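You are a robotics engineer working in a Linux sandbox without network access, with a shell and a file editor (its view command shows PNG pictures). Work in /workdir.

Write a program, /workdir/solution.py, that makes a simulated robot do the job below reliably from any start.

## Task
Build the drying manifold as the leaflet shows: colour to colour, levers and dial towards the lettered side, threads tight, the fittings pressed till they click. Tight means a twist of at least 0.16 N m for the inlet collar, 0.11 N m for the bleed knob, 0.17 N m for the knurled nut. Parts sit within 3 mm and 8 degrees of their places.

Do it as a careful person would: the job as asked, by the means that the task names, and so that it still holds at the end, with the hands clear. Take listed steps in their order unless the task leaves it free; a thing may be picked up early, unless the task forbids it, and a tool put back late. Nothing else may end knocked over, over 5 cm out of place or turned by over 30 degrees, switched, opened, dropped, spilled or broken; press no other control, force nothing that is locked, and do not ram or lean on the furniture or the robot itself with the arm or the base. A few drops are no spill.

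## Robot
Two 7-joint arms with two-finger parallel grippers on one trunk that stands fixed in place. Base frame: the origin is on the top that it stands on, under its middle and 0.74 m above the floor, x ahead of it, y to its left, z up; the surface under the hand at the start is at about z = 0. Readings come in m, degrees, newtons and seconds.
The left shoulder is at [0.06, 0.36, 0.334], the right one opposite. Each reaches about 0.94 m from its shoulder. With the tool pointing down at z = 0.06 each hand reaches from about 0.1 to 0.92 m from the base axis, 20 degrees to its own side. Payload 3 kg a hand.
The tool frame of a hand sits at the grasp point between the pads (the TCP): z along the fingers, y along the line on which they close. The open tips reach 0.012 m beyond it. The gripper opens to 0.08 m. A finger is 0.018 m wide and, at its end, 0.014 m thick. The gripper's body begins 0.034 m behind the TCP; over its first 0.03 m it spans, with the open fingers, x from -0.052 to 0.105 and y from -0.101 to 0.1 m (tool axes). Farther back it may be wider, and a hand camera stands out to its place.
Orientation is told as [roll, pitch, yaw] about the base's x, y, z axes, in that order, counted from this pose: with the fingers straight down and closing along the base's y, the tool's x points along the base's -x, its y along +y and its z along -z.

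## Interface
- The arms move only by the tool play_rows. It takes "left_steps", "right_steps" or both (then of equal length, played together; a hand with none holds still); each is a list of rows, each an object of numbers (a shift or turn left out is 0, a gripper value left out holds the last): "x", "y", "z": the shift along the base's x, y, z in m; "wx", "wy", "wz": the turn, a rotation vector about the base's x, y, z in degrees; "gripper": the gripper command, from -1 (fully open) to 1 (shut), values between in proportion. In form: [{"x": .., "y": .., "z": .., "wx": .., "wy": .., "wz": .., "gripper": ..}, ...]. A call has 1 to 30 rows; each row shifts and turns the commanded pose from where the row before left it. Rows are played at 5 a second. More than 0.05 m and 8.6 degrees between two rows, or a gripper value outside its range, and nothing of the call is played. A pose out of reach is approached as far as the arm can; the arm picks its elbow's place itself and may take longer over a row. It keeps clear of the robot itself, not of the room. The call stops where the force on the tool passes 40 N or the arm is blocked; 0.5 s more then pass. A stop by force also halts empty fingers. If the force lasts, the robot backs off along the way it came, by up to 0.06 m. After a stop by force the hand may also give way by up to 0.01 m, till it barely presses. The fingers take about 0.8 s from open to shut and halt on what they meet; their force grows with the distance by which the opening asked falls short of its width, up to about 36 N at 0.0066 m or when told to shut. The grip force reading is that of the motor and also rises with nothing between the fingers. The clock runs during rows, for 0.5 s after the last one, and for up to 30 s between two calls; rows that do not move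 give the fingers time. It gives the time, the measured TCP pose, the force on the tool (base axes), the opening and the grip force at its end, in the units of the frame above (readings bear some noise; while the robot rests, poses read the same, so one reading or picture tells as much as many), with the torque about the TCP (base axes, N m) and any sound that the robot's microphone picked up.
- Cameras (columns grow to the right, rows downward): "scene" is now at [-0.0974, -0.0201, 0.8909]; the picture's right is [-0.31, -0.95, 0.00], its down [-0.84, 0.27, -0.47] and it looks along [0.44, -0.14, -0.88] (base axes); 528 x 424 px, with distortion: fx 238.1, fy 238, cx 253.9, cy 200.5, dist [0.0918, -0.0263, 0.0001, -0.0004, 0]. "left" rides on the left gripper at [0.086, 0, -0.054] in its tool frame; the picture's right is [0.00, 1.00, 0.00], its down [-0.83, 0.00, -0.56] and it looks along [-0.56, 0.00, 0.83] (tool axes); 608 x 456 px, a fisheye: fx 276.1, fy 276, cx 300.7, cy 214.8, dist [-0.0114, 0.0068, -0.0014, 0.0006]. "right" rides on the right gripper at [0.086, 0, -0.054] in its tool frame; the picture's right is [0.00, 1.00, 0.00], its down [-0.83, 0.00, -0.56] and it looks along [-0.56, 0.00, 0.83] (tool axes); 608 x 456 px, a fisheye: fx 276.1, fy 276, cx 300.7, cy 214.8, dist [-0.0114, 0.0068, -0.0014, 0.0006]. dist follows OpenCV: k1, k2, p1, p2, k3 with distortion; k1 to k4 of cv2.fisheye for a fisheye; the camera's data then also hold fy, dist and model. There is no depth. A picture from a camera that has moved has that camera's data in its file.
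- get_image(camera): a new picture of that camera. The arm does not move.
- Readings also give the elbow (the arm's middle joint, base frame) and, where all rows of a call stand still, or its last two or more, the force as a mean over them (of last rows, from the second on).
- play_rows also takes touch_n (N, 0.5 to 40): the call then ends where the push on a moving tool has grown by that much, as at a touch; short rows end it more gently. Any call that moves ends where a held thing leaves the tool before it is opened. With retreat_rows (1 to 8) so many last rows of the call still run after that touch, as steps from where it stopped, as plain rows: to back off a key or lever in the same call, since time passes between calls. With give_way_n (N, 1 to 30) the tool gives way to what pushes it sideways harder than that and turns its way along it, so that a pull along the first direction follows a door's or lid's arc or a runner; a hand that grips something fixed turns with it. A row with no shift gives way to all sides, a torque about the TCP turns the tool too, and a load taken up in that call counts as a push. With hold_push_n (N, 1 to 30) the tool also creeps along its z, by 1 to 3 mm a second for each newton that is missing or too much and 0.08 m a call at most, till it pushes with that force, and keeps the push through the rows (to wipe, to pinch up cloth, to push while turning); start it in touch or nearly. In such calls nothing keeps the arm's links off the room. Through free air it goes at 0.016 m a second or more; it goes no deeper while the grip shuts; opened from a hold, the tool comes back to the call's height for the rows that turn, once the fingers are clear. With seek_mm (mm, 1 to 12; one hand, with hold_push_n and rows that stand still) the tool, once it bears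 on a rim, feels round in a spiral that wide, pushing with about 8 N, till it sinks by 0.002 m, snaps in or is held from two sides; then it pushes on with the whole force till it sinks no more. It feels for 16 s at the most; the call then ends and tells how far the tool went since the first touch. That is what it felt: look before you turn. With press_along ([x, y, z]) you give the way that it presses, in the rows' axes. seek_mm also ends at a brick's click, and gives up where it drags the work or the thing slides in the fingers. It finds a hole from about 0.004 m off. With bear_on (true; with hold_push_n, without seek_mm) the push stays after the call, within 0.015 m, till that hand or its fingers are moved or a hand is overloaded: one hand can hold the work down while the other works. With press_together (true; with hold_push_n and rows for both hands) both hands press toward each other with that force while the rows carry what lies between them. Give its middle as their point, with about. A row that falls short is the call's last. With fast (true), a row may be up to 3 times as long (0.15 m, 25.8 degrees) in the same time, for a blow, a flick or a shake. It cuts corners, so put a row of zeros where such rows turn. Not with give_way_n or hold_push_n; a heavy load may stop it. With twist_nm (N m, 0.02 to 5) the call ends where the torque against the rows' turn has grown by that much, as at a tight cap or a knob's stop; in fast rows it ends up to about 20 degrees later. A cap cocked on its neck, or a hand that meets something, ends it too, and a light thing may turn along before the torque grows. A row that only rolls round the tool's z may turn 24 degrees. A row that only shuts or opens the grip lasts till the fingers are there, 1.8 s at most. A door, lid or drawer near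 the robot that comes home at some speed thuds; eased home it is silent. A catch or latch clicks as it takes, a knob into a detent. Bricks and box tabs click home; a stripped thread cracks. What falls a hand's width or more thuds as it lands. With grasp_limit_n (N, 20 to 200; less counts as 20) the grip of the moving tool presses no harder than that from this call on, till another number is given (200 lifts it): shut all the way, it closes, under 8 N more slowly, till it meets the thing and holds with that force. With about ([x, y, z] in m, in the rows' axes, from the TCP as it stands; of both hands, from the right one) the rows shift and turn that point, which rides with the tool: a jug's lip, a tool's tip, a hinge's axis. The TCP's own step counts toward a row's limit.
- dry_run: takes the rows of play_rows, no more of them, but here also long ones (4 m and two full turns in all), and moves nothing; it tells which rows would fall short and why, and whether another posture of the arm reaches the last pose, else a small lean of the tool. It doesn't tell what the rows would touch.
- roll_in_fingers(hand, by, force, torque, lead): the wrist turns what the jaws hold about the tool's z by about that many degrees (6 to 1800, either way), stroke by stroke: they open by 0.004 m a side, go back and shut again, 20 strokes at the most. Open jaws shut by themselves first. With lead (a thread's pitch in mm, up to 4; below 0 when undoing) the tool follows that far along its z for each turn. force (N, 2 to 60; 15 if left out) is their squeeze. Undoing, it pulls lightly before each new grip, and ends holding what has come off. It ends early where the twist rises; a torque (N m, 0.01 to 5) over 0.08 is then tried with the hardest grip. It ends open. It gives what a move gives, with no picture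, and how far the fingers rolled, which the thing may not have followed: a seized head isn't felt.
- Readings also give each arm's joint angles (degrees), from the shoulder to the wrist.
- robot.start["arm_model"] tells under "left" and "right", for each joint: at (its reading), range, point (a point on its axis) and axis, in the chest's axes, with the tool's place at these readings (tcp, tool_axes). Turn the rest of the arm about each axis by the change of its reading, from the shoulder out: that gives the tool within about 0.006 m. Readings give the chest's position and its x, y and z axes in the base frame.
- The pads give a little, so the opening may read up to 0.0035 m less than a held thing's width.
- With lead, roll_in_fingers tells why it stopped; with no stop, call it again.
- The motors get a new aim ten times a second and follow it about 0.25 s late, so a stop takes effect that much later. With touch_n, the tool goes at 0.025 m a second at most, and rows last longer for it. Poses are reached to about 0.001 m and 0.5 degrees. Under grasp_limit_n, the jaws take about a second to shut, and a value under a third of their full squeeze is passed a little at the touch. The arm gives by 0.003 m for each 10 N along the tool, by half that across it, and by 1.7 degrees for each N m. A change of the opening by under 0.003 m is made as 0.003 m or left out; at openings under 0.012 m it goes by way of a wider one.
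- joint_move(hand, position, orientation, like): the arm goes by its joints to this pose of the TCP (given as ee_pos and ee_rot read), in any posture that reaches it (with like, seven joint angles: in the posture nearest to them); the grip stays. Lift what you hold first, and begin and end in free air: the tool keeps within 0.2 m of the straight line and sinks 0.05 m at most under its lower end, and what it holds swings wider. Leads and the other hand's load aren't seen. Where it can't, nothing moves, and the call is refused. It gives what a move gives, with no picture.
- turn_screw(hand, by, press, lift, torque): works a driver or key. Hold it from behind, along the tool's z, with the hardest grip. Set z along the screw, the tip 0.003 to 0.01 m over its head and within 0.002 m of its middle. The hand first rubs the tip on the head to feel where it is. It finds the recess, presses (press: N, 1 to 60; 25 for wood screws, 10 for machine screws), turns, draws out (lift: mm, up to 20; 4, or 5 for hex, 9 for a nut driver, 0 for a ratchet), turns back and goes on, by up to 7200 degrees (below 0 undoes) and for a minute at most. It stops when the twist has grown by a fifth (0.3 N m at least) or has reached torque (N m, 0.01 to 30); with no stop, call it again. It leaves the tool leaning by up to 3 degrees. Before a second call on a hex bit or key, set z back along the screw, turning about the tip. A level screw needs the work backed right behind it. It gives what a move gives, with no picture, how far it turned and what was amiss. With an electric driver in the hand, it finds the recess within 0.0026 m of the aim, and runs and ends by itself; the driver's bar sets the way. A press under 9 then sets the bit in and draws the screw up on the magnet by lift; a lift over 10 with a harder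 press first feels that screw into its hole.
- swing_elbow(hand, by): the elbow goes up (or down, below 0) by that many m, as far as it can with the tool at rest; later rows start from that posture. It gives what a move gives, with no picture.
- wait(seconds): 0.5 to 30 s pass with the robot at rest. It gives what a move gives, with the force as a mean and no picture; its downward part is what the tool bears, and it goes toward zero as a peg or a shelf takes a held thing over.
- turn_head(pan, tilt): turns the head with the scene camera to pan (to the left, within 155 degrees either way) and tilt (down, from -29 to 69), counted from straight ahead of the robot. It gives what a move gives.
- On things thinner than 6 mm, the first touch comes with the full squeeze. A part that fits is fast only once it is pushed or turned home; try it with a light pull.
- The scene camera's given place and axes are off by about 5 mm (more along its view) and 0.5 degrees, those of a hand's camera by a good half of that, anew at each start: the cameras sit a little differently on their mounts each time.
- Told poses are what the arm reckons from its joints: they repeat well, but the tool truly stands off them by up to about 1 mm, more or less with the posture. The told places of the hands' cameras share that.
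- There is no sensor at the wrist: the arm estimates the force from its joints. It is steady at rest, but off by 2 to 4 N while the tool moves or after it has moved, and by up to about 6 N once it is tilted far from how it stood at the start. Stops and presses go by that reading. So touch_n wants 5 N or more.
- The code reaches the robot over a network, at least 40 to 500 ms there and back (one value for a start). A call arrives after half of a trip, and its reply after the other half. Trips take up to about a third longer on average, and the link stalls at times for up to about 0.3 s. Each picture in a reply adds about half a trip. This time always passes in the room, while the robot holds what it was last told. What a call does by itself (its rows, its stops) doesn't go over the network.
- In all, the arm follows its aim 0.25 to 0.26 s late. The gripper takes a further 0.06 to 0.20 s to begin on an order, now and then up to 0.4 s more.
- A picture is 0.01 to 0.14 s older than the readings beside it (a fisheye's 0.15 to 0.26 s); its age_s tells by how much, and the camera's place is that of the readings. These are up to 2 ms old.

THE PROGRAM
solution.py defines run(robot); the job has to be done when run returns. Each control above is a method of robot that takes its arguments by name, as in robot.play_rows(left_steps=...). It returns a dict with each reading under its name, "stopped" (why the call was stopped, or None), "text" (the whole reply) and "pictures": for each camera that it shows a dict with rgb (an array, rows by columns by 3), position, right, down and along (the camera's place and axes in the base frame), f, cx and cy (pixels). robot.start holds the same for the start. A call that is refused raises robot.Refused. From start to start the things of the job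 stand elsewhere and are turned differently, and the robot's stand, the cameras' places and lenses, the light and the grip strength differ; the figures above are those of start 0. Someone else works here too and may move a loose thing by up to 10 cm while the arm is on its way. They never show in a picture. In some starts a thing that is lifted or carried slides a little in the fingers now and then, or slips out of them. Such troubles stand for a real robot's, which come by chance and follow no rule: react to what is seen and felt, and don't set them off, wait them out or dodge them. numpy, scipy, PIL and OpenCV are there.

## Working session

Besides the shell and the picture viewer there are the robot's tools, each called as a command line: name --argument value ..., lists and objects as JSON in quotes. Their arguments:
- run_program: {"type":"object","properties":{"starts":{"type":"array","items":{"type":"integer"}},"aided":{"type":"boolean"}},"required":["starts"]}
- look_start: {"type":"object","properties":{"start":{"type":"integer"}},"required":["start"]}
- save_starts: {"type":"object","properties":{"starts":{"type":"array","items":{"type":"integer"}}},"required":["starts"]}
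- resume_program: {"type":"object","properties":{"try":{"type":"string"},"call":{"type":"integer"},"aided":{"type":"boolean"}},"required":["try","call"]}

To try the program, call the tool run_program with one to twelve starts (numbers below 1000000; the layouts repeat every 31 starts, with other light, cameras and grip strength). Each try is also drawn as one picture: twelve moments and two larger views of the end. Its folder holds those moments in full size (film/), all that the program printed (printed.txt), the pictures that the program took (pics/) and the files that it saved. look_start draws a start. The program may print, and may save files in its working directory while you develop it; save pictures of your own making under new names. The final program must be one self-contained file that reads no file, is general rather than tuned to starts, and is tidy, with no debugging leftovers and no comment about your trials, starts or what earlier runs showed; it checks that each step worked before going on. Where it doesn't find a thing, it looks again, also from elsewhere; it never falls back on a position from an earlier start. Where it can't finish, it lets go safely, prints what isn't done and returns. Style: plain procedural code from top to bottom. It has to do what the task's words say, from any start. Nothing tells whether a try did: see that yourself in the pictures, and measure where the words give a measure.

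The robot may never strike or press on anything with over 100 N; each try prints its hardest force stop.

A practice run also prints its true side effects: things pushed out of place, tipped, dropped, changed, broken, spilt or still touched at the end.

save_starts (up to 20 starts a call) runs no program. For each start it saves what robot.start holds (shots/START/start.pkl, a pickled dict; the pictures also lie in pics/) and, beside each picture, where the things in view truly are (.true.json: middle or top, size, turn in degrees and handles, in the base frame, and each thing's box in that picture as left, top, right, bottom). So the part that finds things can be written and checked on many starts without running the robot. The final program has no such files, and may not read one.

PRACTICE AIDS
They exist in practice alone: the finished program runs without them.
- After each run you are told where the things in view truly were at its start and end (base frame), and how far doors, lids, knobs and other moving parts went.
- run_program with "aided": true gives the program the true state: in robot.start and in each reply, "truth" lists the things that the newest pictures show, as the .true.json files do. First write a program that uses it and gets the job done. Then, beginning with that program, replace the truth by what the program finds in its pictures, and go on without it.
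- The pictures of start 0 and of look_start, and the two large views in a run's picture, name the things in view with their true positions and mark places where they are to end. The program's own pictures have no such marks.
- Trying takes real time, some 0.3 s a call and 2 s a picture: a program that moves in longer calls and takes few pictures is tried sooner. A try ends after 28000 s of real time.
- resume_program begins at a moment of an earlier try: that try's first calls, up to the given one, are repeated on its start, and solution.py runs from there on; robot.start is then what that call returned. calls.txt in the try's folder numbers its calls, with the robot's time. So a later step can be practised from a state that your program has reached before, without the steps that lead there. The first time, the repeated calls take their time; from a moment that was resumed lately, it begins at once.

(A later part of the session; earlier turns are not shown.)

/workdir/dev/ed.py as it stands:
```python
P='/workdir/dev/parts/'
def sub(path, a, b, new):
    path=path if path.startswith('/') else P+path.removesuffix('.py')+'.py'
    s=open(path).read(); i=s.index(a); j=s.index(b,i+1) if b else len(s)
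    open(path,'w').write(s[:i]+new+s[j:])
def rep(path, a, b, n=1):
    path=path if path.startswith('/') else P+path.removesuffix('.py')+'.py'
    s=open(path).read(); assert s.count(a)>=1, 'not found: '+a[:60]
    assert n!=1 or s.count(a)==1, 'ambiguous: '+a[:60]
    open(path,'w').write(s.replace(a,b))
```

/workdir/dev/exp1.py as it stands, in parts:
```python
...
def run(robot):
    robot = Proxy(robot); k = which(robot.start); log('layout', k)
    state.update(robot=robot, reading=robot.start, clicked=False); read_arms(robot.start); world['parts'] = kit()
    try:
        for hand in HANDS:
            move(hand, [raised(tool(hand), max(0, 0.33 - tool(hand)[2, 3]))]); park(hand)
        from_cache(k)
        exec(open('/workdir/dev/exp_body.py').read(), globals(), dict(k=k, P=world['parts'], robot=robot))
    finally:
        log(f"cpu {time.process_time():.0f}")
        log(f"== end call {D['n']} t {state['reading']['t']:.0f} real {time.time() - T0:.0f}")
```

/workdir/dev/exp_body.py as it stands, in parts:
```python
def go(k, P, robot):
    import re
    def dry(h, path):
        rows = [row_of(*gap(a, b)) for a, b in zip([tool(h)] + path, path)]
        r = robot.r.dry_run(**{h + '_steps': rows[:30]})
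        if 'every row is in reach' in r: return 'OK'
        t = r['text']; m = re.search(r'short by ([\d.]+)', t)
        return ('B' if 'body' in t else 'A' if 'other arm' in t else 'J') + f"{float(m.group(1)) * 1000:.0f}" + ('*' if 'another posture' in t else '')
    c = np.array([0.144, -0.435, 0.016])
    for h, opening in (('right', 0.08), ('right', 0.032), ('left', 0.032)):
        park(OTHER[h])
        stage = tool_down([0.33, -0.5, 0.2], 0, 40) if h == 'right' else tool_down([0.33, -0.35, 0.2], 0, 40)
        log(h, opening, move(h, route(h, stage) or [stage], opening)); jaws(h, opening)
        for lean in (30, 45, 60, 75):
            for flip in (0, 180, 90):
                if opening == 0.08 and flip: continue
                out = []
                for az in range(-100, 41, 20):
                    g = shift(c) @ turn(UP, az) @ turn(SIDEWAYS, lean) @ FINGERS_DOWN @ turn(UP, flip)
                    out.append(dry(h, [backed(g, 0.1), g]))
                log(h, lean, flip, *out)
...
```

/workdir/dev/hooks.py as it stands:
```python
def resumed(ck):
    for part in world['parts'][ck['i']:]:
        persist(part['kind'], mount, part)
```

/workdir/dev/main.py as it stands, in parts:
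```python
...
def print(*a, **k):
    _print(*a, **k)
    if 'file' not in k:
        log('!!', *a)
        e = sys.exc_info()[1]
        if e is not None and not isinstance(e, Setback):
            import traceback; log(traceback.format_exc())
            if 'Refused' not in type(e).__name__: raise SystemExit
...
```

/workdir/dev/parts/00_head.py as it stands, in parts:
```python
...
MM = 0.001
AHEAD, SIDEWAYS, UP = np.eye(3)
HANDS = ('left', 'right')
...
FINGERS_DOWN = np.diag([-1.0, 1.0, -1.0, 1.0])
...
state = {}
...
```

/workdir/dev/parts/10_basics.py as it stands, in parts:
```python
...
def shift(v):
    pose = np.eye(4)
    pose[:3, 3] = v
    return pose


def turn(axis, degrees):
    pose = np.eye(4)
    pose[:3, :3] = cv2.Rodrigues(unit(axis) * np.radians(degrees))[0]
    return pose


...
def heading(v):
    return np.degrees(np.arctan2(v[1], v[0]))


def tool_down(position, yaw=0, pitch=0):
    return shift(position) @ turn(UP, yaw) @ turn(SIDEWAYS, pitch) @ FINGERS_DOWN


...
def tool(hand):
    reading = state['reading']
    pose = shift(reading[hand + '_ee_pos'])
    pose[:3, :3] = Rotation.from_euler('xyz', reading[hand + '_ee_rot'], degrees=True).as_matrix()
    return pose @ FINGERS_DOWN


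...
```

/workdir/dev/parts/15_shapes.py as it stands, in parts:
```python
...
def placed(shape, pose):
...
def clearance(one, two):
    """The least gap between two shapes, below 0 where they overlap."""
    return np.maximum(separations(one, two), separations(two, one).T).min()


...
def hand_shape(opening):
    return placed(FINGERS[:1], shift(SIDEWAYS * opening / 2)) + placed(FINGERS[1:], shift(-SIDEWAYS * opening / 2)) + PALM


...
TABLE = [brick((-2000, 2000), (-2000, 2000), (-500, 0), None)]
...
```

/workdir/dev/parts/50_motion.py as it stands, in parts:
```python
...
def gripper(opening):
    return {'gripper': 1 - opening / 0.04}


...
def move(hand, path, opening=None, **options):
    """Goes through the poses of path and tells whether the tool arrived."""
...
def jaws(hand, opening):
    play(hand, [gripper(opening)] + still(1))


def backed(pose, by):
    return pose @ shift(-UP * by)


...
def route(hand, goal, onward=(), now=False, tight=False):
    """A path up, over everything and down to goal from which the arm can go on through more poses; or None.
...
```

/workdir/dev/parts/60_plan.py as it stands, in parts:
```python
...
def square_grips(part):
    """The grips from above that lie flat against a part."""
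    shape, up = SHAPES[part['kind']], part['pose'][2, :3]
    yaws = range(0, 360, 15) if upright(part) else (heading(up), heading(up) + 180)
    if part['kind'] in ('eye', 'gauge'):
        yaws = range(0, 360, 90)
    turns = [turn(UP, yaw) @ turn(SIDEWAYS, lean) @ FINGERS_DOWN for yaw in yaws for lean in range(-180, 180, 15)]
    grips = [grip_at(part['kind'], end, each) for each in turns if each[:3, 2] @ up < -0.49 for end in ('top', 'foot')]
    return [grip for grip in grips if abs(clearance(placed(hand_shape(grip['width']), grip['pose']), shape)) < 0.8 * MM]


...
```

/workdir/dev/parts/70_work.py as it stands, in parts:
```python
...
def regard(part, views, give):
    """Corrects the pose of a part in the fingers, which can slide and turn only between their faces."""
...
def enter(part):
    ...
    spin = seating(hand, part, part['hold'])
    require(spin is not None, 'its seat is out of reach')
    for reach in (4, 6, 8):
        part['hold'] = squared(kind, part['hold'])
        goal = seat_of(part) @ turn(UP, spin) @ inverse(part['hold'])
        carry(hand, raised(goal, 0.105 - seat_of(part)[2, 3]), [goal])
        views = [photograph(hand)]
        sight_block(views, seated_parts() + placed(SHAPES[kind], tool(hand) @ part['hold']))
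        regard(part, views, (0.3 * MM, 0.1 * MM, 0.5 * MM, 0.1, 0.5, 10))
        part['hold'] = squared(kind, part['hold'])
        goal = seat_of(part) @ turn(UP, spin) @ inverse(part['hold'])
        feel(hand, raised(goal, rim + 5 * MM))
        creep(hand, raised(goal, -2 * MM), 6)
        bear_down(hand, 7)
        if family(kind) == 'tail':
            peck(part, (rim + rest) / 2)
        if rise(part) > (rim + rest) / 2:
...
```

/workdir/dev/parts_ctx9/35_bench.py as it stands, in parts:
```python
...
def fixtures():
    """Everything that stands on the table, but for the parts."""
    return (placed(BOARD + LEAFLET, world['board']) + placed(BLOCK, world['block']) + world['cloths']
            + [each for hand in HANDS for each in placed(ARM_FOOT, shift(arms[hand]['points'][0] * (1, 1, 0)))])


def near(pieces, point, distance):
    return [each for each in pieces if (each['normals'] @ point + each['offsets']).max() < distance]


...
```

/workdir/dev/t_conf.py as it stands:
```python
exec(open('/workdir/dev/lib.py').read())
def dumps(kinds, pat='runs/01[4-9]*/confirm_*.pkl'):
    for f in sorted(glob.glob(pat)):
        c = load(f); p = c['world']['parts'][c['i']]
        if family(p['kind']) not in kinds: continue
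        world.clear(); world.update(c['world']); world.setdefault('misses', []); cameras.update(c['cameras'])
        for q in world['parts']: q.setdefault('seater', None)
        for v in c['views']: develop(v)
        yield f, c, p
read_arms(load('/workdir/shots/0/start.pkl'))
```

run_program --starts '[6]' --aided true

```text
start 6: the program ran to its end; ended at 58 s after 240 calls; force stops 0; side effects: none; picture: runs/034_start6/film.png
truly, at the start (base frame, m): manifold block middle [0.405, -0.28, 0.04], turned -90.0 degrees; pleated filter middle [0.587, 0.009, 0.021], turned 100.0 degrees; hanging eye middle [0.266, -0.346, 0.037], turned 173.0 degrees; inlet collar middle [0.473, 0.005, 0.034], turned -90.0 degrees; knurled nut middle [0.241, -0.503, 0.019], turned -15.0 degrees; knurled nut middle [0.144, -0.435, 0.01], turned 110.0 degrees; bleed knob middle [0.338, -0.574, 0.026], turned -90.0 degrees; pressure gauge middle [0.498, -0.489, 0.018], turned 95.0 degrees; blanking stopper middle [0.235, 0.003, 0.019], turned 114.0 degrees; blanking stopper middle [0.545, -0.044, 0.01], turned 50.0 degrees; red valve middle [0.261, -0.052, 0.017], turned 43.0 degrees; blue valve middle [0.465, -0.092, 0.017], turned -72.0 degrees; yellow valve middle [0.271, -0.253, 0.017], turned -71.0 degrees; green valve middle [0.389, -0.094, 0.036], turned -90.0 degrees; red hose tail middle [0.393, -0.574, 0.035], turned -90.0 degrees; blue hose tail middle [0.338, -0.47, 0.035], turned -90.0 degrees
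truly, at the end (base frame, m): manifold block middle [0.405, -0.28, 0.04], turned -90.0 degrees; pleated filter middle [0.587, 0.009, 0.021], turned 100.0 degrees; hanging eye middle [0.266, -0.346, 0.037], turned 173.0 degrees; inlet collar middle [0.473, 0.005, 0.034], turned -90.0 degrees; knurled nut middle [0.241, -0.503, 0.019], turned -15.0 degrees; knurled nut middle [0.144, -0.435, 0.01], turned 110.0 degrees; bleed knob middle [0.338, -0.574, 0.026], turned -90.0 degrees; pressure gauge middle [0.498, -0.489, 0.018], turned 95.0 degrees; blanking stopper middle [0.235, 0.003, 0.019], turned 114.0 degrees; blanking stopper middle [0.545, -0.044, 0.01], turned 50.0 degrees; red valve middle [0.261, -0.052, 0.017], turned 43.0 degrees; blue valve middle [0.465, -0.092, 0.017], turned -72.0 degrees; yellow valve middle [0.271, -0.253, 0.017], turned -71.0 degrees; green valve middle [0.389, -0.094, 0.036], turned -90.0 degrees; red hose tail middle [0.393, -0.574, 0.035], turned -90.0 degrees; blue hose tail middle [0.338, -0.47, 0.035], turned -90.0 degrees
```

```bash
cd /workdir && grep -v "dry_run" runs/034_start6/log.txt | cut -c1-200
```

```text
layout 6
right 0.08 True
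right 30 0 J11 J78 B55 B55 B54 B101 B35 B57
right 45 0 B53 B30 B27 B24 B28 B41 B73 J19
right 60 0 B45 OK OK OK OK B33 B61 B97
right 75 0 B14 OK OK OK OK OK B53 B86
right 0.032 True
right 30 0 J13 J81 B53 B53 B54 B4 B35 B57
right 30 180 J93 J5 J5 J9 B16 B3 B40 B78
right 30 90 J6 J81 B75 B75 B76 B4 B36 B66
right 45 0 B33 B30 B27 B25 B30 B31 B50 J18
right 45 180 B34 OK OK OK OK B8 B52 B61
right 45 90 B48 B44 B39 B38 B42 B45 B50 B4
right 60 0 B10 OK OK OK OK OK B38 B73
right 60 180 B10 OK OK OK OK OK B43 B9
right 60 90 B10 B14 B13 B13 B14 B14 B17 B59
right 75 0 OK OK OK OK OK OK B21 B58
right 75 180 OK OK OK OK OK OK B21 B12
right 75 90 B3 B6 B6 B4 B7 B6 B7 B45
   #15 SHORT l p[ 329.1 -333.3  202.7] q[48. 71. 36. 34.  2. 97. 67.] ['left hand out of reach, approached as far as the arm can: row 22 (row 22: the arm is stretched; short by 0.017 m and 1.0 degrees
left 0.032 False
left 30 0 J264 J251 J236 J220 J200 J123 A21 A32
left 30 180 A165 J167 J159 J144 J130 J121 A44 A60
left 30 90 J264 J251 J236 J221 J203 J179 A20 A22
left 45 0 J285 J268 J249 J227 J205 J180 B52 A6
left 45 180 J226 J228 J224 J208 J195 J180 B53 B23
left 45 90 J285 J269 J249 J226 J203 J157 B52 B88
left 60 0 J305 J286 J263 J239 J215 J191 B39 B75
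left 60 180 J270 J270 J255 J236 J213 J194 B39 B75
left 60 90 J305 J286 J263 J237 J211 J155 B17 B59
left 75 0 J324 J304 J280 J254 J227 J206 J50 B61
left 75 180 J305 J298 J276 J253 J228 J208 J7 B61
left 75 90 J324 J304 J280 J253 J224 J157 J16 B46
cpu 1
== end call 16 t 44 real 61
```

```bash
cd /workdir && python - <<'EOF'
s=open('dev/exp_body.py').read()
s=s[:s.index("    c = np.array")].replace("        r = robot.r.dry_run","        rows[0].update(gripper(0.034))\n        r = robot.r.dry_run")+'''    c = np.array([0.144, -0.435, 0.024]); h = 'right'
    stage = tool_down([0.33, -0.5, 0.2], 0, 40)
    for opening in (0.08, 0.034):
        move(h, route(h, stage) or [stage], opening); jaws(h, opening)
        for lean in (50, 53, 56, 60):
            out = []
            for az in range(-100, -9, 10):
                g = shift(c) @ turn(UP, az) @ turn(SIDEWAYS, lean) @ FINGERS_DOWN
                out.append(dry(h, [backed(g, 0.1), g]) + f"/{clearance(placed(hand_shape(0.034), g), near(fixtures(), c, 0.3) + TABLE) * 1000:.0f}")
            log(opening, lean, *out)
go(k, P, robot)
'''
open('dev/exp_body.py','w').write(s)
EOF
```

```text
(no output)
```

run_program --starts '[6]' --aided true

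```text
start 6: the program ran to its end; ended at 28 s after 92 calls; force stops 0; side effects: none; picture: runs/035_start6/film.png
truly, at the start (base frame, m): manifold block middle [0.405, -0.28, 0.04], turned -90.0 degrees; pleated filter middle [0.587, 0.009, 0.021], turned 100.0 degrees; hanging eye middle [0.266, -0.346, 0.037], turned 173.0 degrees; inlet collar middle [0.473, 0.005, 0.034], turned -90.0 degrees; knurled nut middle [0.241, -0.503, 0.019], turned -15.0 degrees; knurled nut middle [0.144, -0.435, 0.01], turned 110.0 degrees; bleed knob middle [0.338, -0.574, 0.026], turned -90.0 degrees; pressure gauge middle [0.498, -0.489, 0.018], turned 95.0 degrees; blanking stopper middle [0.235, 0.003, 0.019], turned 114.0 degrees; blanking stopper middle [0.545, -0.044, 0.01], turned 50.0 degrees; red valve middle [0.261, -0.052, 0.017], turned 43.0 degrees; blue valve middle [0.465, -0.092, 0.017], turned -72.0 degrees; yellow valve middle [0.271, -0.253, 0.017], turned -71.0 degrees; green valve middle [0.389, -0.094, 0.036], turned -90.0 degrees; red hose tail middle [0.393, -0.574, 0.035], turned -90.0 degrees; blue hose tail middle [0.338, -0.47, 0.035], turned -90.0 degrees
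truly, at the end (base frame, m): manifold block middle [0.405, -0.28, 0.04], turned -90.0 degrees; pleated filter middle [0.587, 0.009, 0.021], turned 100.0 degrees; hanging eye middle [0.266, -0.346, 0.037], turned 173.0 degrees; inlet collar middle [0.473, 0.005, 0.034], turned -90.0 degrees; knurled nut middle [0.241, -0.503, 0.019], turned -15.0 degrees; knurled nut middle [0.144, -0.435, 0.01], turned 110.0 degrees; bleed knob middle [0.338, -0.574, 0.026], turned -90.0 degrees; pressure gauge middle [0.498, -0.489, 0.018], turned 95.0 degrees; blanking stopper middle [0.235, 0.003, 0.019], turned 114.0 degrees; blanking stopper middle [0.545, -0.044, 0.01], turned 50.0 degrees; red valve middle [0.261, -0.052, 0.017], turned 43.0 degrees; blue valve middle [0.465, -0.092, 0.017], turned -72.0 degrees; yellow valve middle [0.271, -0.253, 0.017], turned -71.0 degrees; green valve middle [0.389, -0.094, 0.036], turned -90.0 degrees; red hose tail middle [0.393, -0.574, 0.035], turned -90.0 degrees; blue hose tail middle [0.338, -0.47, 0.035], turned -90.0 degrees
```

```bash
cd /workdir && grep -v "dry_run" runs/035_start6/log.txt | cut -c1-200
```

```text
layout 6
0.08 50 B48/-4 B36/1 B23/0 B14/0 B13/0 B10/0 B11/0 B14/0 B15/0 B25/5
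0.08 53 B47/-2 B35/1 B22/1 B8/1 B6/1 OK/1 OK/1 B6/1 B8/1 B25/2
0.08 56 B45/-1 B33/1 B20/1 OK/-1 OK/-1 OK/-1 OK/-1 OK/-1 OK/-1 B23/-1
0.08 60 B43/2 B31/1 B19/1 OK/-5 OK/-6 OK/-6 OK/-6 OK/-6 OK/-6 B22/-6
0.034 50 B31/-4 B22/1 B16/0 B14/0 B13/0 B10/0 B11/0 B14/0 B15/0 B17/5
0.034 53 B29/-2 B22/1 B8/1 B8/1 B6/1 OK/1 B4/1 B6/1 B8/1 B17/2
0.034 56 B28/-1 B22/1 OK/1 OK/-1 OK/-1 OK/-1 OK/-1 OK/-1 OK/-1 B16/-1
0.034 60 B28/2 B20/1 OK/1 OK/-5 OK/-6 OK/-6 OK/-6 OK/-6 OK/-6 B15/-6
cpu 1
== end call 12 t 23 real 23
```

```bash
cd /workdir && export OMP_NUM_THREADS=1 OPENBLAS_NUM_THREADS=1 && python - <<'EOF'
exec(open('/workdir/dev/ed.py').read())
rep('60_plan',"for lean in range(-180, 180, 15)]","for lean in (*range(-180, 180, 15), 56, -56)]")
rep('60_plan',"@ up < -0.49","@ up < -0.55")
EOF
for s in 130 137 149; do python dev/lg.py 029_start$s | grep -B4 -A8 "filter: it is no" | cut -c1-170; done; python dev/lg.py 029_start147 | grep -B5 -A1 '!!' | cut -c1-190 | head -30
```

```text
 release rise -53.5
== mount 0 filter call 643 t 824 real 1332
 confirm filter pic74 n2 0.71 at [184.6 85.9 21.] tilt 0 err [-0.4 0.9 0.] tt 0
 take filter right top w36 o50 cost 0.0 lean 0
!! filter: it is no longer there
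== mount 0 filter call 664 t 857 real 1348
 confirm filter pic77 n2 0.71 nopose true [[0.113, 0.078, 0.021]]
 confirm filter pic82 n2 0.66 at [112.7 78.2 21.] tilt 0 err [-0.3 0.2 -0.] tt 0
 take filter right top w36 o50 cost 0.0 lean 0
 taken pic83 w34.7
 regard after pic84 0.42 at [432.9 -167.2 126.2] tilt 0 err [-0.1 -0.2 -0.8] tt 0
 #714 r row 16: touch p[432.7 -167.9 72.2] f[-0.6, -1.0, -1.0] w34.7
 #715 r hp7 p[433.1 -167.6 71.9] f[-1.4, -2.9, 7.1] w34.7
 release rise -62.2
== mount 0 filter call 96 t 197 real 713
 confirm filter pic22 n2 0.70 at [569.1 -5.6 21.] tilt 0 err [-0.9 -0.6 -0.] tt 0
 take filter right top w36 o50 cost 0.0 lean 0
!! filter: it is no longer there
== mount 0 filter call 117 t 245 real 734
 confirm filter pic25 n2 0.70 nopose true [[0.647, 0.011, 0.021]]
 confirm filter pic30 n2 0.74 at [646.8 10.6 21.] tilt 0 err [-0.2 -0.4 -0.] tt 0
 take filter left top w36 o50 cost 0.0 lean 0
 taken pic31 w34.7
 regard after pic32 0.41 at [433.1 -168.2 125.9] tilt 0 err [1.1 -0.2 -1.1] tt 0
 #167 l row 7: touch p[433.1 -168.9 93.2] f[-0.3, -0.6, 0.5] w34.7
 #168 l hp7 p[432.7 -168.5 84.6] f[1.3, 0.5, 1.6] w34.7
!! green valve: no hand can get at it
== mount 0 filter call 355 t 759 real 1189
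 confirm filter pic65 n2 0.70 at [235.7 -54.6 30.] tilt 0 err [0.7 0.4 -0.] tt 0
 take filter left top w36 o50 cost 0.0 lean 0
!! filter: it is no longer there
 #377 joint_move l hand: left, position: [0.33, 0.68, 0.33], orientation: [0, 0, 30], like: [-20.0, -25.0, -28.0, 142.0, -13.0, 61.0, -9.0] p[329.8 680.1 329.8] f[0.9, -0
== mount 0 filter call 380 t 820 real 1212
 confirm filter pic68 n2 0.59 at [257.4 -75.2 30.] tilt 0 err [0.4 0.8 -0.] tt 0
 take filter left top w36 o50 cost 0.0 lean 0
 taken pic69 w35.0
 regard after pic70 0.44 at [433.3 -68. 125.2] tilt 1 err [0.3 1. -0.8] tt 0
 #411 l row 16: touch p[433.2 -68.4 72.5] f[-0.6, 0.6, 1.0] w34.7
 #412 l hp7 p[433.3 -68.5 72.4] f[-3.0, 3.1, 7.9] w34.7
== mount 1 collar call 118 t 196 real 736
 confirm collar pic26 n2 0.76 at [525.4 96.3 29.2] tilt 4 err [0.4 -0.7 -4.8] tt 0
 take collar left top w34 o48 cost 0.3 lean 4
 #134 l row 3: touch p[528.6 95.7 55.] f[0.8, -0.1, -0.1] w47.7
 #135 l row 3: touch p[528.5 95.6 54.9] f[0.9, -0.4, 0.4] w47.7
!! collar: the fingers met something
== mount 1 collar call 141 t 230 real 760
--
== free 6 gauge call 709 t 1226 real 1561
 take gauge right foot w14 o28 cost 2.5 lean 15
 taken pic58 w15.2
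 put down gauge w15.2
 #725 r row 4: the held thing left the tool p[438.9 -431.2 150.6] f[2.2, 3.1, 1.1] w0.0
!! gauge: stopped on the way
== mount 6 gauge call 731 t 1252 real 1608
--
== mount 9 red valve call 1024 t 1777 real 1987
 confirm red valve pic94 n2 0.67 at [240.7 58.6 17.5] tilt 90 err [-1.3 0.6 0.5] tt 90
 take red valve right foot w12 o26 cost 0.0 lean 0
 taken pic95 w10.7
 #1049 r row 5: the held thing left the tool, heard: thud p[278.3 58.2 154.5] f[0.9, 1.4, 1.4] w0.0
!! red valve: stopped on the way
== mount 9 red valve call 1056 t 1826 real 2013
--
 #1589 joint_move r hand: right, position: [0.33, -0.68, 0.33], orientation: [0, 0, -30], like: [-20.0, -25.0, -28.0, 142.0, -13.0, 61.0, -9.0] p[329.8 -679.8 330.1] f[0.5, 0.6, 0.6] w79.9
 inspect pic164 0.44 rise 1.1 at [362.2 -58.6 61.] tilt 0 err [-0.8 0.4 1.] tt 0 yaw 179 true -179.0
 inspect pic166 0.32 rise -0.1 at [363. -107.9 59.8] tilt 0 err [0. -0.9 -0.2] tt 1 yaw 178 true 179.0
 inspect pic168 0.50 rise 0.3 at [362.6 -203.9 60.2] tilt 0 err [-0.4 -0.9 0.2] tt 0 yaw -178 true -178.0
 inspect pic170 0.37 rise -0.3 at [361.9 -298.1 59.6] tilt 0 err [-0.1 0.9 -0.4] tt 1 yaw -177 true 179.0
!! The manifold is built.
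```

```bash
cd /workdir && for s in 152 153 134 135; do echo "--- $s"; python dev/lg.py 029_start$s | grep "inspect\|regain\|lettered\|== mount.*valve\|regard after" | grep -B4 -A5 "lettered" | grep -v "^--" | sed 's/at \[[^]]*\]//; s/call.*//' | cut -c1-130; done | head -90
```

```text
--- 152
== mount 9 red valve 
 regard after pic153 0.41  tilt 48 err [1.6 -2.3 -0.6] tt 45
 regard after pic154 0.43  tilt 0 err [1. 0.3 -1.6] tt 2 yaw 177 true -180.0
 inspect pic155 0.40 rise 0.5  tilt 0 err [-0.1 0.5 0.4] tt 1 yaw -176 true -177.0
!! red valve: it does not face the lettered side
== mount 9 red valve 
 regain red valve askew 4.4 clicked True
 inspect pic157 0.55 rise 0.6  tilt 0 err [-0.1 0.3 0.5] tt 1 yaw -177 true -177.0
 inspect pic159 0.45 rise 0.3  tilt 0 err [-0.1 1. 0.3] tt 1 yaw 180 true 179.0
== mount 10 blue valve 
== mount 12 green valve 
 regain green valve askew -6.0 clicked True
 inspect pic223 0.36 rise 0.7  tilt 0 err [-1. 0.3 0.7] tt 1 yaw 173 true 177.0
 inspect pic225 0.32 rise 0.5  tilt 0 err [-0.9 -1. 0.6] tt 1 yaw -176 true -177.0
!! green valve: it does not face the lettered side
 inspect pic227 0.37 rise 0.3  tilt 0 err [-1. -0.2 0.3] tt 1 yaw 178 true -177.0
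--- 153
== mount 9 red valve 
 regard after pic87 0.41  tilt 49 err [-0.8 1.6 0.2] tt 45
 regard after pic88 0.41  tilt 0 err [1.3 -0. -0.9] tt 1 yaw 175 true 179.0
 inspect pic89 0.49 rise 0.0  tilt 0 err [0.3 0.5 -0.1] tt 0 yaw -180 true -179.0
!! red valve: it does not face the lettered side
== mount 9 red valve 
 regain red valve askew 4.2 clicked True
 inspect pic91 0.53 rise -0.1  tilt 0 err [0.1 -0.6 -0.3] tt 0 yaw -180 true -179.0
 inspect pic93 0.41 rise 0.0  tilt 0 err [0.5 1. -0.1] tt 1 yaw 176 true 177.0
== mount 10 blue valve 
 regard after pic101 0.41  tilt 47 err [-0.5 2.7 -0.8] tt 45
 regard after pic102 0.34  tilt 0 err [0.6 0.3 -1.6] tt 1 yaw 172 true 177.0
 inspect pic103 0.44 rise -0.5  tilt 0 err [1.5 0.8 -0.6] tt 1 yaw -179 true -179.0
!! blue valve: it does not face the lettered side
== mount 10 blue valve 
 regain blue valve askew 5.3 clicked True
 inspect pic105 0.51 rise -0.3  tilt 0 err [1.2 -0.3 -0.4] tt 1 yaw -178 true -179.0
 inspect pic107 0.42 rise -0.2  tilt 0 err [1.3 0.3 -0.4] tt 1 yaw 176 true 176.0
== mount 11 yellow valve 
--- 134
 inspect pic99 0.45 rise -1.5  tilt 0 err [-0.5 0.1 -1.2] tt 0
== mount 9 red valve 
 regard after pic103 0.41  tilt 0 err [-0.7 0.2 -0.2] tt 1 yaw 176 true 179.0
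 inspect pic104 0.43 rise -0.8  tilt 0 err [-0.6 0.5 -0.5] tt 0 yaw -175 true -178.0
!! red valve: it does not face the lettered side
== mount 9 red valve 
 regain red valve askew 5.3 clicked True
 inspect pic106 0.56 rise -0.7  tilt 0 err [-0.3 0.6 -0.4] tt 0 yaw -177 true -178.0
 inspect pic108 0.44 rise -1.1  tilt 0 err [-0.3 0.3 -0.8] tt 1 yaw -178 true -180.0
== mount 10 blue valve 
--- 135
== mount 9 red valve 
 regard after pic96 0.43  tilt 45 err [-0.2 0.4 -0.9] tt 45
 regard after pic97 0.35  tilt 0 err [-0.8 0.5 -0.8] tt 1 yaw 179 true 178.0
 inspect pic98 0.34 rise 0.7  tilt 0 err [0.1 -0.9 -0.] tt 3 yaw 176 true 179.0
!! red valve: it does not face the lettered side
== mount 9 red valve 
 regain red valve askew -4.1 clicked True
 inspect pic100 0.47 rise -0.2  tilt 0 err [-0.2 0.3 -0.9] tt 3 yaw 178 true 179.0
 inspect pic102 0.45 rise -0.0  tilt 0 err [-0.1 -0.5 0.3] tt 1 yaw -180 true -179.0
== mount 10 blue valve 
== mount 12 green valve 
 regain green valve askew -6.5 clicked True
 inspect pic199 0.36 rise 0.5  tilt 0 err [-0. -0.5 0.7] tt 1 yaw 174 true 178.0
 inspect pic201 0.31 rise 0.5  tilt 0 err [-0.1 -0.5 0.7] tt 1 yaw -174 true -176.0
!! green valve: it does not face the lettered side
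 inspect pic203 0.36 rise 0.8  tilt 0 err [-0.2 -0.5 1.] tt 1 yaw -178 true -176.0
```

```bash
cd /workdir && export OMP_NUM_THREADS=1 OPENBLAS_NUM_THREADS=1 && cat > dev/t_tmp.py <<'EOF'
exec(open('/workdir/dev/t_conf.py').read())
from multiprocessing import Pool
GIVES=[(0.3*MM,0.1*MM,0.5*MM,0.1,0.5,10),(0.3*MM,0.5*MM,0.5*MM,0.1,0.5,10),(0.3*MM,1.5*MM,0.5*MM,0.1,0.5,10),(0.3*MM,0.1*MM,0.5*MM,0.1,0.5,2),(0.3*MM,0.5*MM,0.5*MM,0.1,0.5,3)]
def one(pat):
  out=[]
  for f,c,p in dumps(['valve'],pat):
    t=[t for t in c['truth'] if t['name']==p['kind']]
    if not t or len(c['views'])>1: continue
    t=t[0]; state['reading']=c['reading']; err=lambda q:((heading((tool(q['hand'])@q['hold'])[:3,0])-(t['yaw']+90-180)+180)%360-180)
    row=[err(p)]
    for g in GIVES:
        q=dict(p); regard(q,c['views'],g); row.append(err(q))
    out.append((p['hand'],f[5:],row))
  return out
if __name__=='__main__':
    R=sum(Pool(2).map(one,[d+'/regard_*.pkl' for d in sorted(glob.glob('runs/02[69]*'))]),[])
    for key in HANDS:
        E=np.array([r[2] for r in R if r[0]==key]); print(key,len(E),'rms',np.sqrt((E**2).mean(0)),'max',abs(E).max(0),'mean',E.mean(0))
EOF
python dev/t_tmp.py
```

```text
left 44 rms [1.61 1.66 1.65 2.12 1.28 1.32] max [4.41 4.23 5.09 5.59 3.12 4.11] mean [ 0.07 -0.33 -0.24 -0.26 -0.25 -0.13]
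right 34 rms [1.84 2.14 1.55 1.49 1.92 1.46] max [4.71 5.03 4.16 3.8  5.3  3.7 ] mean [ 0.02 -0.53  0.1   0.11 -0.49  0.03]
```

```bash
cd /workdir && python - <<'EOF'
exec(open('/workdir/dev/ed.py').read())
rep('70_work',"regard(part, views, (0.3 * MM, 0.1 * MM, 0.5 * MM, 0.1, 0.5, 10))","regard(part, views, (0.3 * MM, 0.5 * MM, 0.5 * MM, 0.1, 0.5, 5))")
EOF
for s in 137 147 152 153 135; do echo "--- $s"; python dev/lg.py 029_start$s | awk '/^== /{h=$0} /40N/{print h; print p2; print p1; print; getline; print} {p2=p1; p1=$0}' | cut -c1-170; done; for s in 129 134 135; do echo "--- $s"; python dev/lg.py 029_start$s | grep -B3 -A2 '!! \(nut\|stopper\)' | cut -c1-150; done
```

```text
--- 137
== mount 5 knob call 697 t 1508 real 1757
 #725 r row 5: touch p[431.1 -405. 74.] f[-4.3, -1.8, 2.1] w25.0
 #726 r hp7 p[431.3 -405.1 73.6] f[-6.1, -5.0, 5.8] w25.0
 #727 r hp8, seek4 row 4: 40N, the right: [-0.0001, -0.0007, -0.0017] p[430.9 -406.2 71.9] f[-3.2, -2.5, -2.8] w24.7
 entered rise 8.9
--- 147
== free 8 stopper call 942 t 1629 real 1888
 #1019 r hp7 p[366. -251. 65.5] f[3.9, -1.4, 3.7] w18.9
 entered rise -0.4
 #1020 r hp26, give_way_n: 4 row 2: 40N, heard: snap p[366.3 -251. 64.2] f[1.5, 0.6, 1.1] w18.9
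 #1021 r hp4, give_way_n: 4 p[366.3 -251. 64.2] f[-0.9, 0.8, 6.1] w18.9
== mount 11 yellow valve call 1154 t 1969 real 2150
 #1200 r hp8, seek4 row 10: sank, the right: [0.0005, -0.0004, -0.0063] p[367. -203.2 79.9] f[2.5, 0.9, 1.4] w19.6
 entered rise 2.8
 #1201 r hp26, give_way_n: 4 row 3: 40N, heard: snap p[367.1 -203. 74.8] f[0.0, -0.1, 3.0] w19.6
 #1202 r hp4, give_way_n: 4 p[367.1 -203. 74.8] f[-0.1, -0.1, 2.1] w19.6
--- 152
== mount 8 stopper call 1239 t 2412 real 2429
 #1273 r hp26, give_way_n: 4 row 1: the arm was blocked (arm near the robots body)s body) p[364.4 -352.4 68.1] f[-2.7, 1.1, 3.3] w18.7
 #1274 r hp30, give_way_n: 4 heard: snap p[364.8 -352.4 61.9] f[-2.8, 1.7, 30.4] w19.0
 #1275 r hp4, give_way_n: 4 row 5: 40N p[361.5 -351.6 60.9] f[-3.4, 0.7, 3.9] w19.0
 release rise -6.1
--- 153
== mount 5 knob call 573 t 957 real 1391
 #601 r row 5: touch p[412. -298.2 75.] f[-0.8, -0.3, -0.3] w24.5
 #602 r hp7 p[412.2 -298.1 74.9] f[-2.5, -0.8, 6.2] w24.5
 #603 r hp8, seek4 row 8: 40N, the right: [-0.0015, -0.0028, -0.0023] p[410.6 -301. 72.6] f[-0.5, -3.4, -1.8] w24.5
 entered rise 9.2
== free 8 stopper call 837 t 1427 real 1784
 regard after pic81 0.23 at [347.8 -241.2 120.1] tilt 0 err [0.8 0.8 -0.9] tt 2
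 #907 r row 11: touch, heard: snap p[347.3 -243.3 65.] f[-0.4, 0.7, -1.0] w18.6
 #908 r hp7 row 5: 40N p[346.6 -243.3 64.5] f[-2.9, -0.2, 0.3] w18.6
 entered rise -1.2
--- 135
== free 12 green valve call 1209 t 2321 real 2395
 #1285 r hp7 p[369. -297.2 82.5] f[-1.3, 8.5, 5.1] w19.4
 entered rise 3.9
 #1286 r hp26, give_way_n: 4 row 3: 40N, heard: snap p[369.1 -297.1 78.5] f[1.8, 2.8, -0.9] w19.4
 #1287 r hp4, give_way_n: 4 p[369.1 -297.1 78.5] f[-0.2, 1.2, 5.3] w19.4
--- 129
== mount 4 nut call 415 t 674 real 1160
 confirm nut pic45 n2 0.89 at [156.2 -94.7 9.6] tilt 180 err [0.2 -0.7 -0.4] tt 180
 take nut left foot w16 o30 cost 0.0 lean 0
!! nut: the fingers did not close on it
== mount 4 nut call 443 t 714 real 1179
 confirm nut pic48 n2 0.89 at [156.1 -94.9 9.6] tilt 180
--- 134
== free 4 nut call 476 t 826 real 1244
   (6 dry)
 take nut right top w25 o39 cost 2.5 lean 30
!! nut: the fingers met something
 #498 joint_move r hand: right, position: [0.33, -0.68, 0.33], orientation: [0, 0, -30], like: [-20.0, -25.0, -28.0, 142.0, -13.0, 61.0, -9.0] p[330.1
== mount 4 nut call 498 t 860 real 1262
--
 #542 joint_move r hand: right, position: [0.33, -0.68, 0.33], orientation: [0, 0, -30], like: [-20.0, -25.0, -28.0, 142.0, -13.0, 61.0, -9.0] p[329.6
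 confirm nut pic56 n2 0.78 at [229.7 -40.8 18.7] tilt 0 err [-0.3 -0.8 -0.3] tt 0
 take nut left top w25 o39 cost 0.0 lean 0
!! nut: it is no longer there
== mount 4 nut call 563 t 981 real 1330
 confirm nut pic59 n2 0.78 nopose true [[0.431, -0.129, 0.064], [0.217, -0.096, 0.019]]
--- 135
 confirm stopper pic21 n2 0.83 at [554.7 118.4 9.9] tilt 90 err [-0.3 1.4 -0.1] tt 90
== free 7 stopper call 79 t 146 real 683
 take stopper left any w28 o42 cost 11.1 lean 0
!! stopper: the fingers did not close on it
 confirm stopper pic27 n2 0.80 at [542.3 130.4 9.9] tilt 90 err [-0.7 0.4 -0.1] tt 90
== free 7 stopper call 116 t 210 real 731
```

```bash
cd /workdir && cat dev/config.py && wc -l dev/parts/*.py && cat dev/build.sh && cat dev/main.py && cat dev/exp_body.py
```

```text
RESUME=None
CAP=500
   22 dev/parts/00_head.py
  151 dev/parts/10_basics.py
  126 dev/parts/15_shapes.py
   97 dev/parts/20_camera.py
  132 dev/parts/30_fit.py
  102 dev/parts/35_bench.py
  166 dev/parts/40_parts.py
  190 dev/parts/50_motion.py
  147 dev/parts/55_look.py
  325 dev/parts/60_plan.py
  420 dev/parts/70_work.py
 1878 total
#!/bin/bash
# usage: build.sh [dev main]   (no argument: the final program)
cd /workdir
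if [ -z "$1" ]; then cat dev/parts/*.py > solution.py; else cat dev/parts/*.py dev/$1 > solution.py; fi
python -c "import ast;ast.parse(open('/workdir/solution.py').read())" && wc -l solution.py


# ======== development wrapper
import pickle, time, os, sys
exec(open('/workdir/dev/config.py').read())
np.set_printoptions(suppress=True, linewidth=200, precision=1)
LOG = open('log.txt', 'w', buffering=1); T0 = time.time(); D = dict(n=0, pics=0, truth=[], part=None)
NAMES = {'filter': 'pleated filter', 'collar': 'inlet collar', 'eye': 'hanging eye', 'nut': 'knurled nut', 'knob': 'bleed knob', 'gauge': 'pressure gauge', 'stopper': 'blanking stopper'}
def log(*a): print(*a, file=LOG)
_print = print
def print(*a, **k):
    _print(*a, **k)
    if 'file' not in k:
        log('!!', *a)
        e = sys.exc_info()[1]
        if e is not None and not isinstance(e, Setback):
            import traceback; log(traceback.format_exc())
            if 'Refused' not in type(e).__name__: raise SystemExit
class Proxy:
    def __init__(s, r): s.r = r; s.start = r.start; s.Refused = r.Refused
    def __getattr__(s, name):
        def call(**k):
            if time.time() - T0 > CAP or os.path.exists('/workdir/dev/STOP'): log('CAP'); raise SystemExit
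            if name == 'joint_move': log('   joints before', joints(k['hand']).round(), tool(k['hand'])[:3, 3] * 1000)
            r = getattr(s.r, name)(**k); D['n'] += 1
            if name == 'get_image': D['truth'] = r.get('truth', []); D['pics'] += 1
            special = {a: b for a, b in k.items() if a not in ('left_steps', 'right_steps', 'touch_n', 'camera')}
            if name == 'dry_run':
                if 'every row is in reach' not in r: log('   dry_run:', r['text'][:150].replace('\n', ' '))
            elif 'fell short' in r.get('text', '') or 'fall short' in r.get('text', '') or 'short by' in r.get('text', ''):
                h = k.get('hand') or ('left' if 'left_steps' in k else 'right')
                log(f"   #{D['n']} SHORT {h[0]} p{np.array(r[h + '_ee_pos']) * 1000} q{np.array(r[h + '_joint angles']).round()}", [l[:200] for l in r['text'].split('\n') if 'short' in l][:1])
            elif r.get('stopped') or special or r.get('heard'):
                h = k.get('hand') or ('left' if 'left_steps' in k else 'right')
                extra = {a: b for a, b in r.items() if not a.startswith(('left_', 'right_', 'chest', 'head')) and a not in ('t', 'text', 'pictures', 'truth', 'stops so far') and 'joints allow' not in a and not a.startswith('row ') and b is not None}
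                log(f"   #{D['n']} {name} {h[0]} {special or ''} {extra} p{np.array(r[h + '_ee_pos']) * 1000} f{r[h + '_ft_force']} m{r[h + '_moment'][2]} w{r[h + '_width'] * 1000:.1f}")
            return r
        return call
def versus(part):
    n = NAMES.get(part['kind'], part['kind'].replace('tail', 'hose tail'))
    pose = tool(part['hand']) @ part['hold'] if part['hand'] else part['pose']
    ts = [t for t in D['truth'] if t['name'] == n]
    if pose is None: return f'nopose true {[t["centre"] for t in ts]}'
    c = apply(pose, middle_of(SHAPES[part['kind']])); out = f"at {c * 1000} tilt {angle_between(pose[:3, 2], UP):.0f}"
    if not ts: return out
    t = min(ts, key=lambda t: length(c - t['centre']))
    out += f" err {(c - t['centre']) * 1000} true tilt {t['tilt']}"
    if family(part['kind']) in FLATS and t['tilt'] < 20: out += f" yaw {heading(pose[:3, 0]):.0f} true {(t['yaw'] + 90) % 360 - 180}"
    return out
def wrap(name, before=None, after=None):
    f = globals()[name]
    def g(*a, **k):
        if before: before(*a)
        r = f(*a, **k)
        if after: after(r, *a)
        return r
    globals()[name] = g
def checkpoint(tag, part):
    i = [p is part for p in world['parts']].index(True)
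    log(f"== {tag} {i} {part['kind']} call {D['n']} t {state['reading']['t']:.0f} real {time.time() - T0:.0f}")
    pickle.dump(dict(world=world, cameras=cameras, arms=arms, n=D['n'], i=i, tag=tag), open(f"ck_{D['n']}.pkl", 'wb'))
def dump(tag, part, views, **more):
    keep = ('rgb', 'told', 'pose', 'hand', 'camera', 'model', 'dist', 'f', 'fy', 'cx', 'cy')
    pickle.dump(dict(views=[{k: v[k] for k in keep} for v in views], world=world, cameras=cameras, i=[p is part for p in world['parts']].index(True),
                     reading={k: v for k, v in state['reading'].items() if k not in ('pictures', 'truth')}, truth=D['truth'], **more), open(f"{tag}_{D['pics']:03d}.pkl", 'wb'))
wrap('photograph', None, lambda r, c: D.update(view=r))
wrap('mount', lambda p: checkpoint('mount', p))
wrap('survey', None, lambda r: log('survey', [f"{p['kind']} {p.get('score', 0):.2f}" for p in world['parts'] if p.get('score', 0) < 0.55], f"t {state['reading']['t']:.0f} real {time.time() - T0:.0f}"))
wrap('free', lambda p: checkpoint('free', p))
wrap('confirm', lambda p, v: dump('confirm', p, v), lambda r, p, v: log(f" confirm {p['kind']} pic{D['pics']} n{len(v)} {p.get('score', 0):.2f}", versus(p)))
wrap('take', lambda h, p, g: log(f" take {p['kind']} {h} {g['end']} w{g['width'] * 1000:.0f} o{g['opening'] * 1000:.0f} cost {g.get('cost', 0):.1f} lean {angle_between((p['pose'] @ g['pose'])[:3, 2], -UP):.0f}"),
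     lambda r, h, p, g: log(f"  taken pic{D['pics']} w{width(h) * 1000:.1f}"))
wrap('push', lambda p, h, s, st, sink=0: log(f" push {p['kind']} {h} {s[:3, 3] * 1000} step {st * 1000} sink {sink} lean {angle_between(s[:3, 2], -UP):.0f}"))
wrap('regard', lambda p, v, g: (dump('regard', p, v), log('  regard before', versus(p))), lambda r, p, v, g: log(f"  regard after pic{D['pics']} {r:.2f}", versus(p)))
wrap('hand_over', None, lambda r, p: log(f"  handed w{width(p['hand']) * 1000:.1f}"))
wrap('enter', None, lambda r, p: log(f"  entered rise {rise(p) * 1000:.1f}"))
wrap('screw', None, lambda r, p: log(f"  screwed {r} rolled {p['rolled']:.0f}"))
wrap('release', lambda p: log(f"  release rise {rise(p) * 1000:.1f}"))
wrap('inspect', None, lambda r, p, v: (dump('inspect', p, v), log(f"  inspect pic{D['pics']} {r:.2f} rise {(p['pose'] - seat_of(p))[2, 3] * 1000:.1f}", versus(p))))
wrap('put_down', lambda p: log(f"  put down {p['kind']} w{width(p['hand']) * 1000:.1f}"))
wrap('regain', lambda p: log(f" regain {p['kind']} askew {askew(p):.1f} clicked {state['clicked']}"))
wrap('sight_block', None, lambda r, v, s: log('  block', world['block'][:2, 3] * 1000, f"{heading(world['block'][:3, 0]):.1f}", [(t['centre'], t['yaw']) for t in D['truth'] if t['name'] == 'manifold block']))
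exec(open('/workdir/dev/hooks.py').read())
_run = run
def run(robot):
    robot = Proxy(robot)
    try:
        if RESUME:
            state['clicked'] = False; ck = pickle.load(open(RESUME, 'rb')); world.update(ck['world']); cameras.update(ck['cameras']); arms.update(ck['arms'])
            state.update(robot=robot, reading=robot.wait(seconds=0.5)); D['n'] = ck['n'] + 1
            resumed(ck)
        else:
            _run(robot)
    finally:
        log(f"cpu {time.process_time():.0f}")
        log(f"== end call {D['n']} t {state['reading']['t']:.0f} real {time.time() - T0:.0f}")
def go(k, P, robot):
    import re
    def dry(h, path):
        rows = [row_of(*gap(a, b)) for a, b in zip([tool(h)] + path, path)]
        rows[0].update(gripper(0.034))
        r = robot.r.dry_run(**{h + '_steps': rows[:30]})
        if 'every row is in reach' in r: return 'OK'
        t = r['text']; m = re.search(r'short by ([\d.]+)', t)
        return ('B' if 'body' in t else 'A' if 'other arm' in t else 'J') + f"{float(m.group(1)) * 1000:.0f}" + ('*' if 'another posture' in t else '')
    c = np.array([0.144, -0.435, 0.024]); h = 'right'
    stage = tool_down([0.33, -0.5, 0.2], 0, 40)
    for opening in (0.08, 0.034):
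        move(h, route(h, stage) or [stage], opening); jaws(h, opening)
        for lean in (50, 53, 56, 60):
            out = []
            for az in range(-100, -9, 10):
                g = shift(c) @ turn(UP, az) @ turn(SIDEWAYS, lean) @ FINGERS_DOWN
                out.append(dry(h, [backed(g, 0.1), g]) + f"/{clearance(placed(hand_shape(0.034), g), near(fixtures(), c, 0.3) + TABLE) * 1000:.0f}")
            log(opening, lean, *out)
go(k, P, robot)
```

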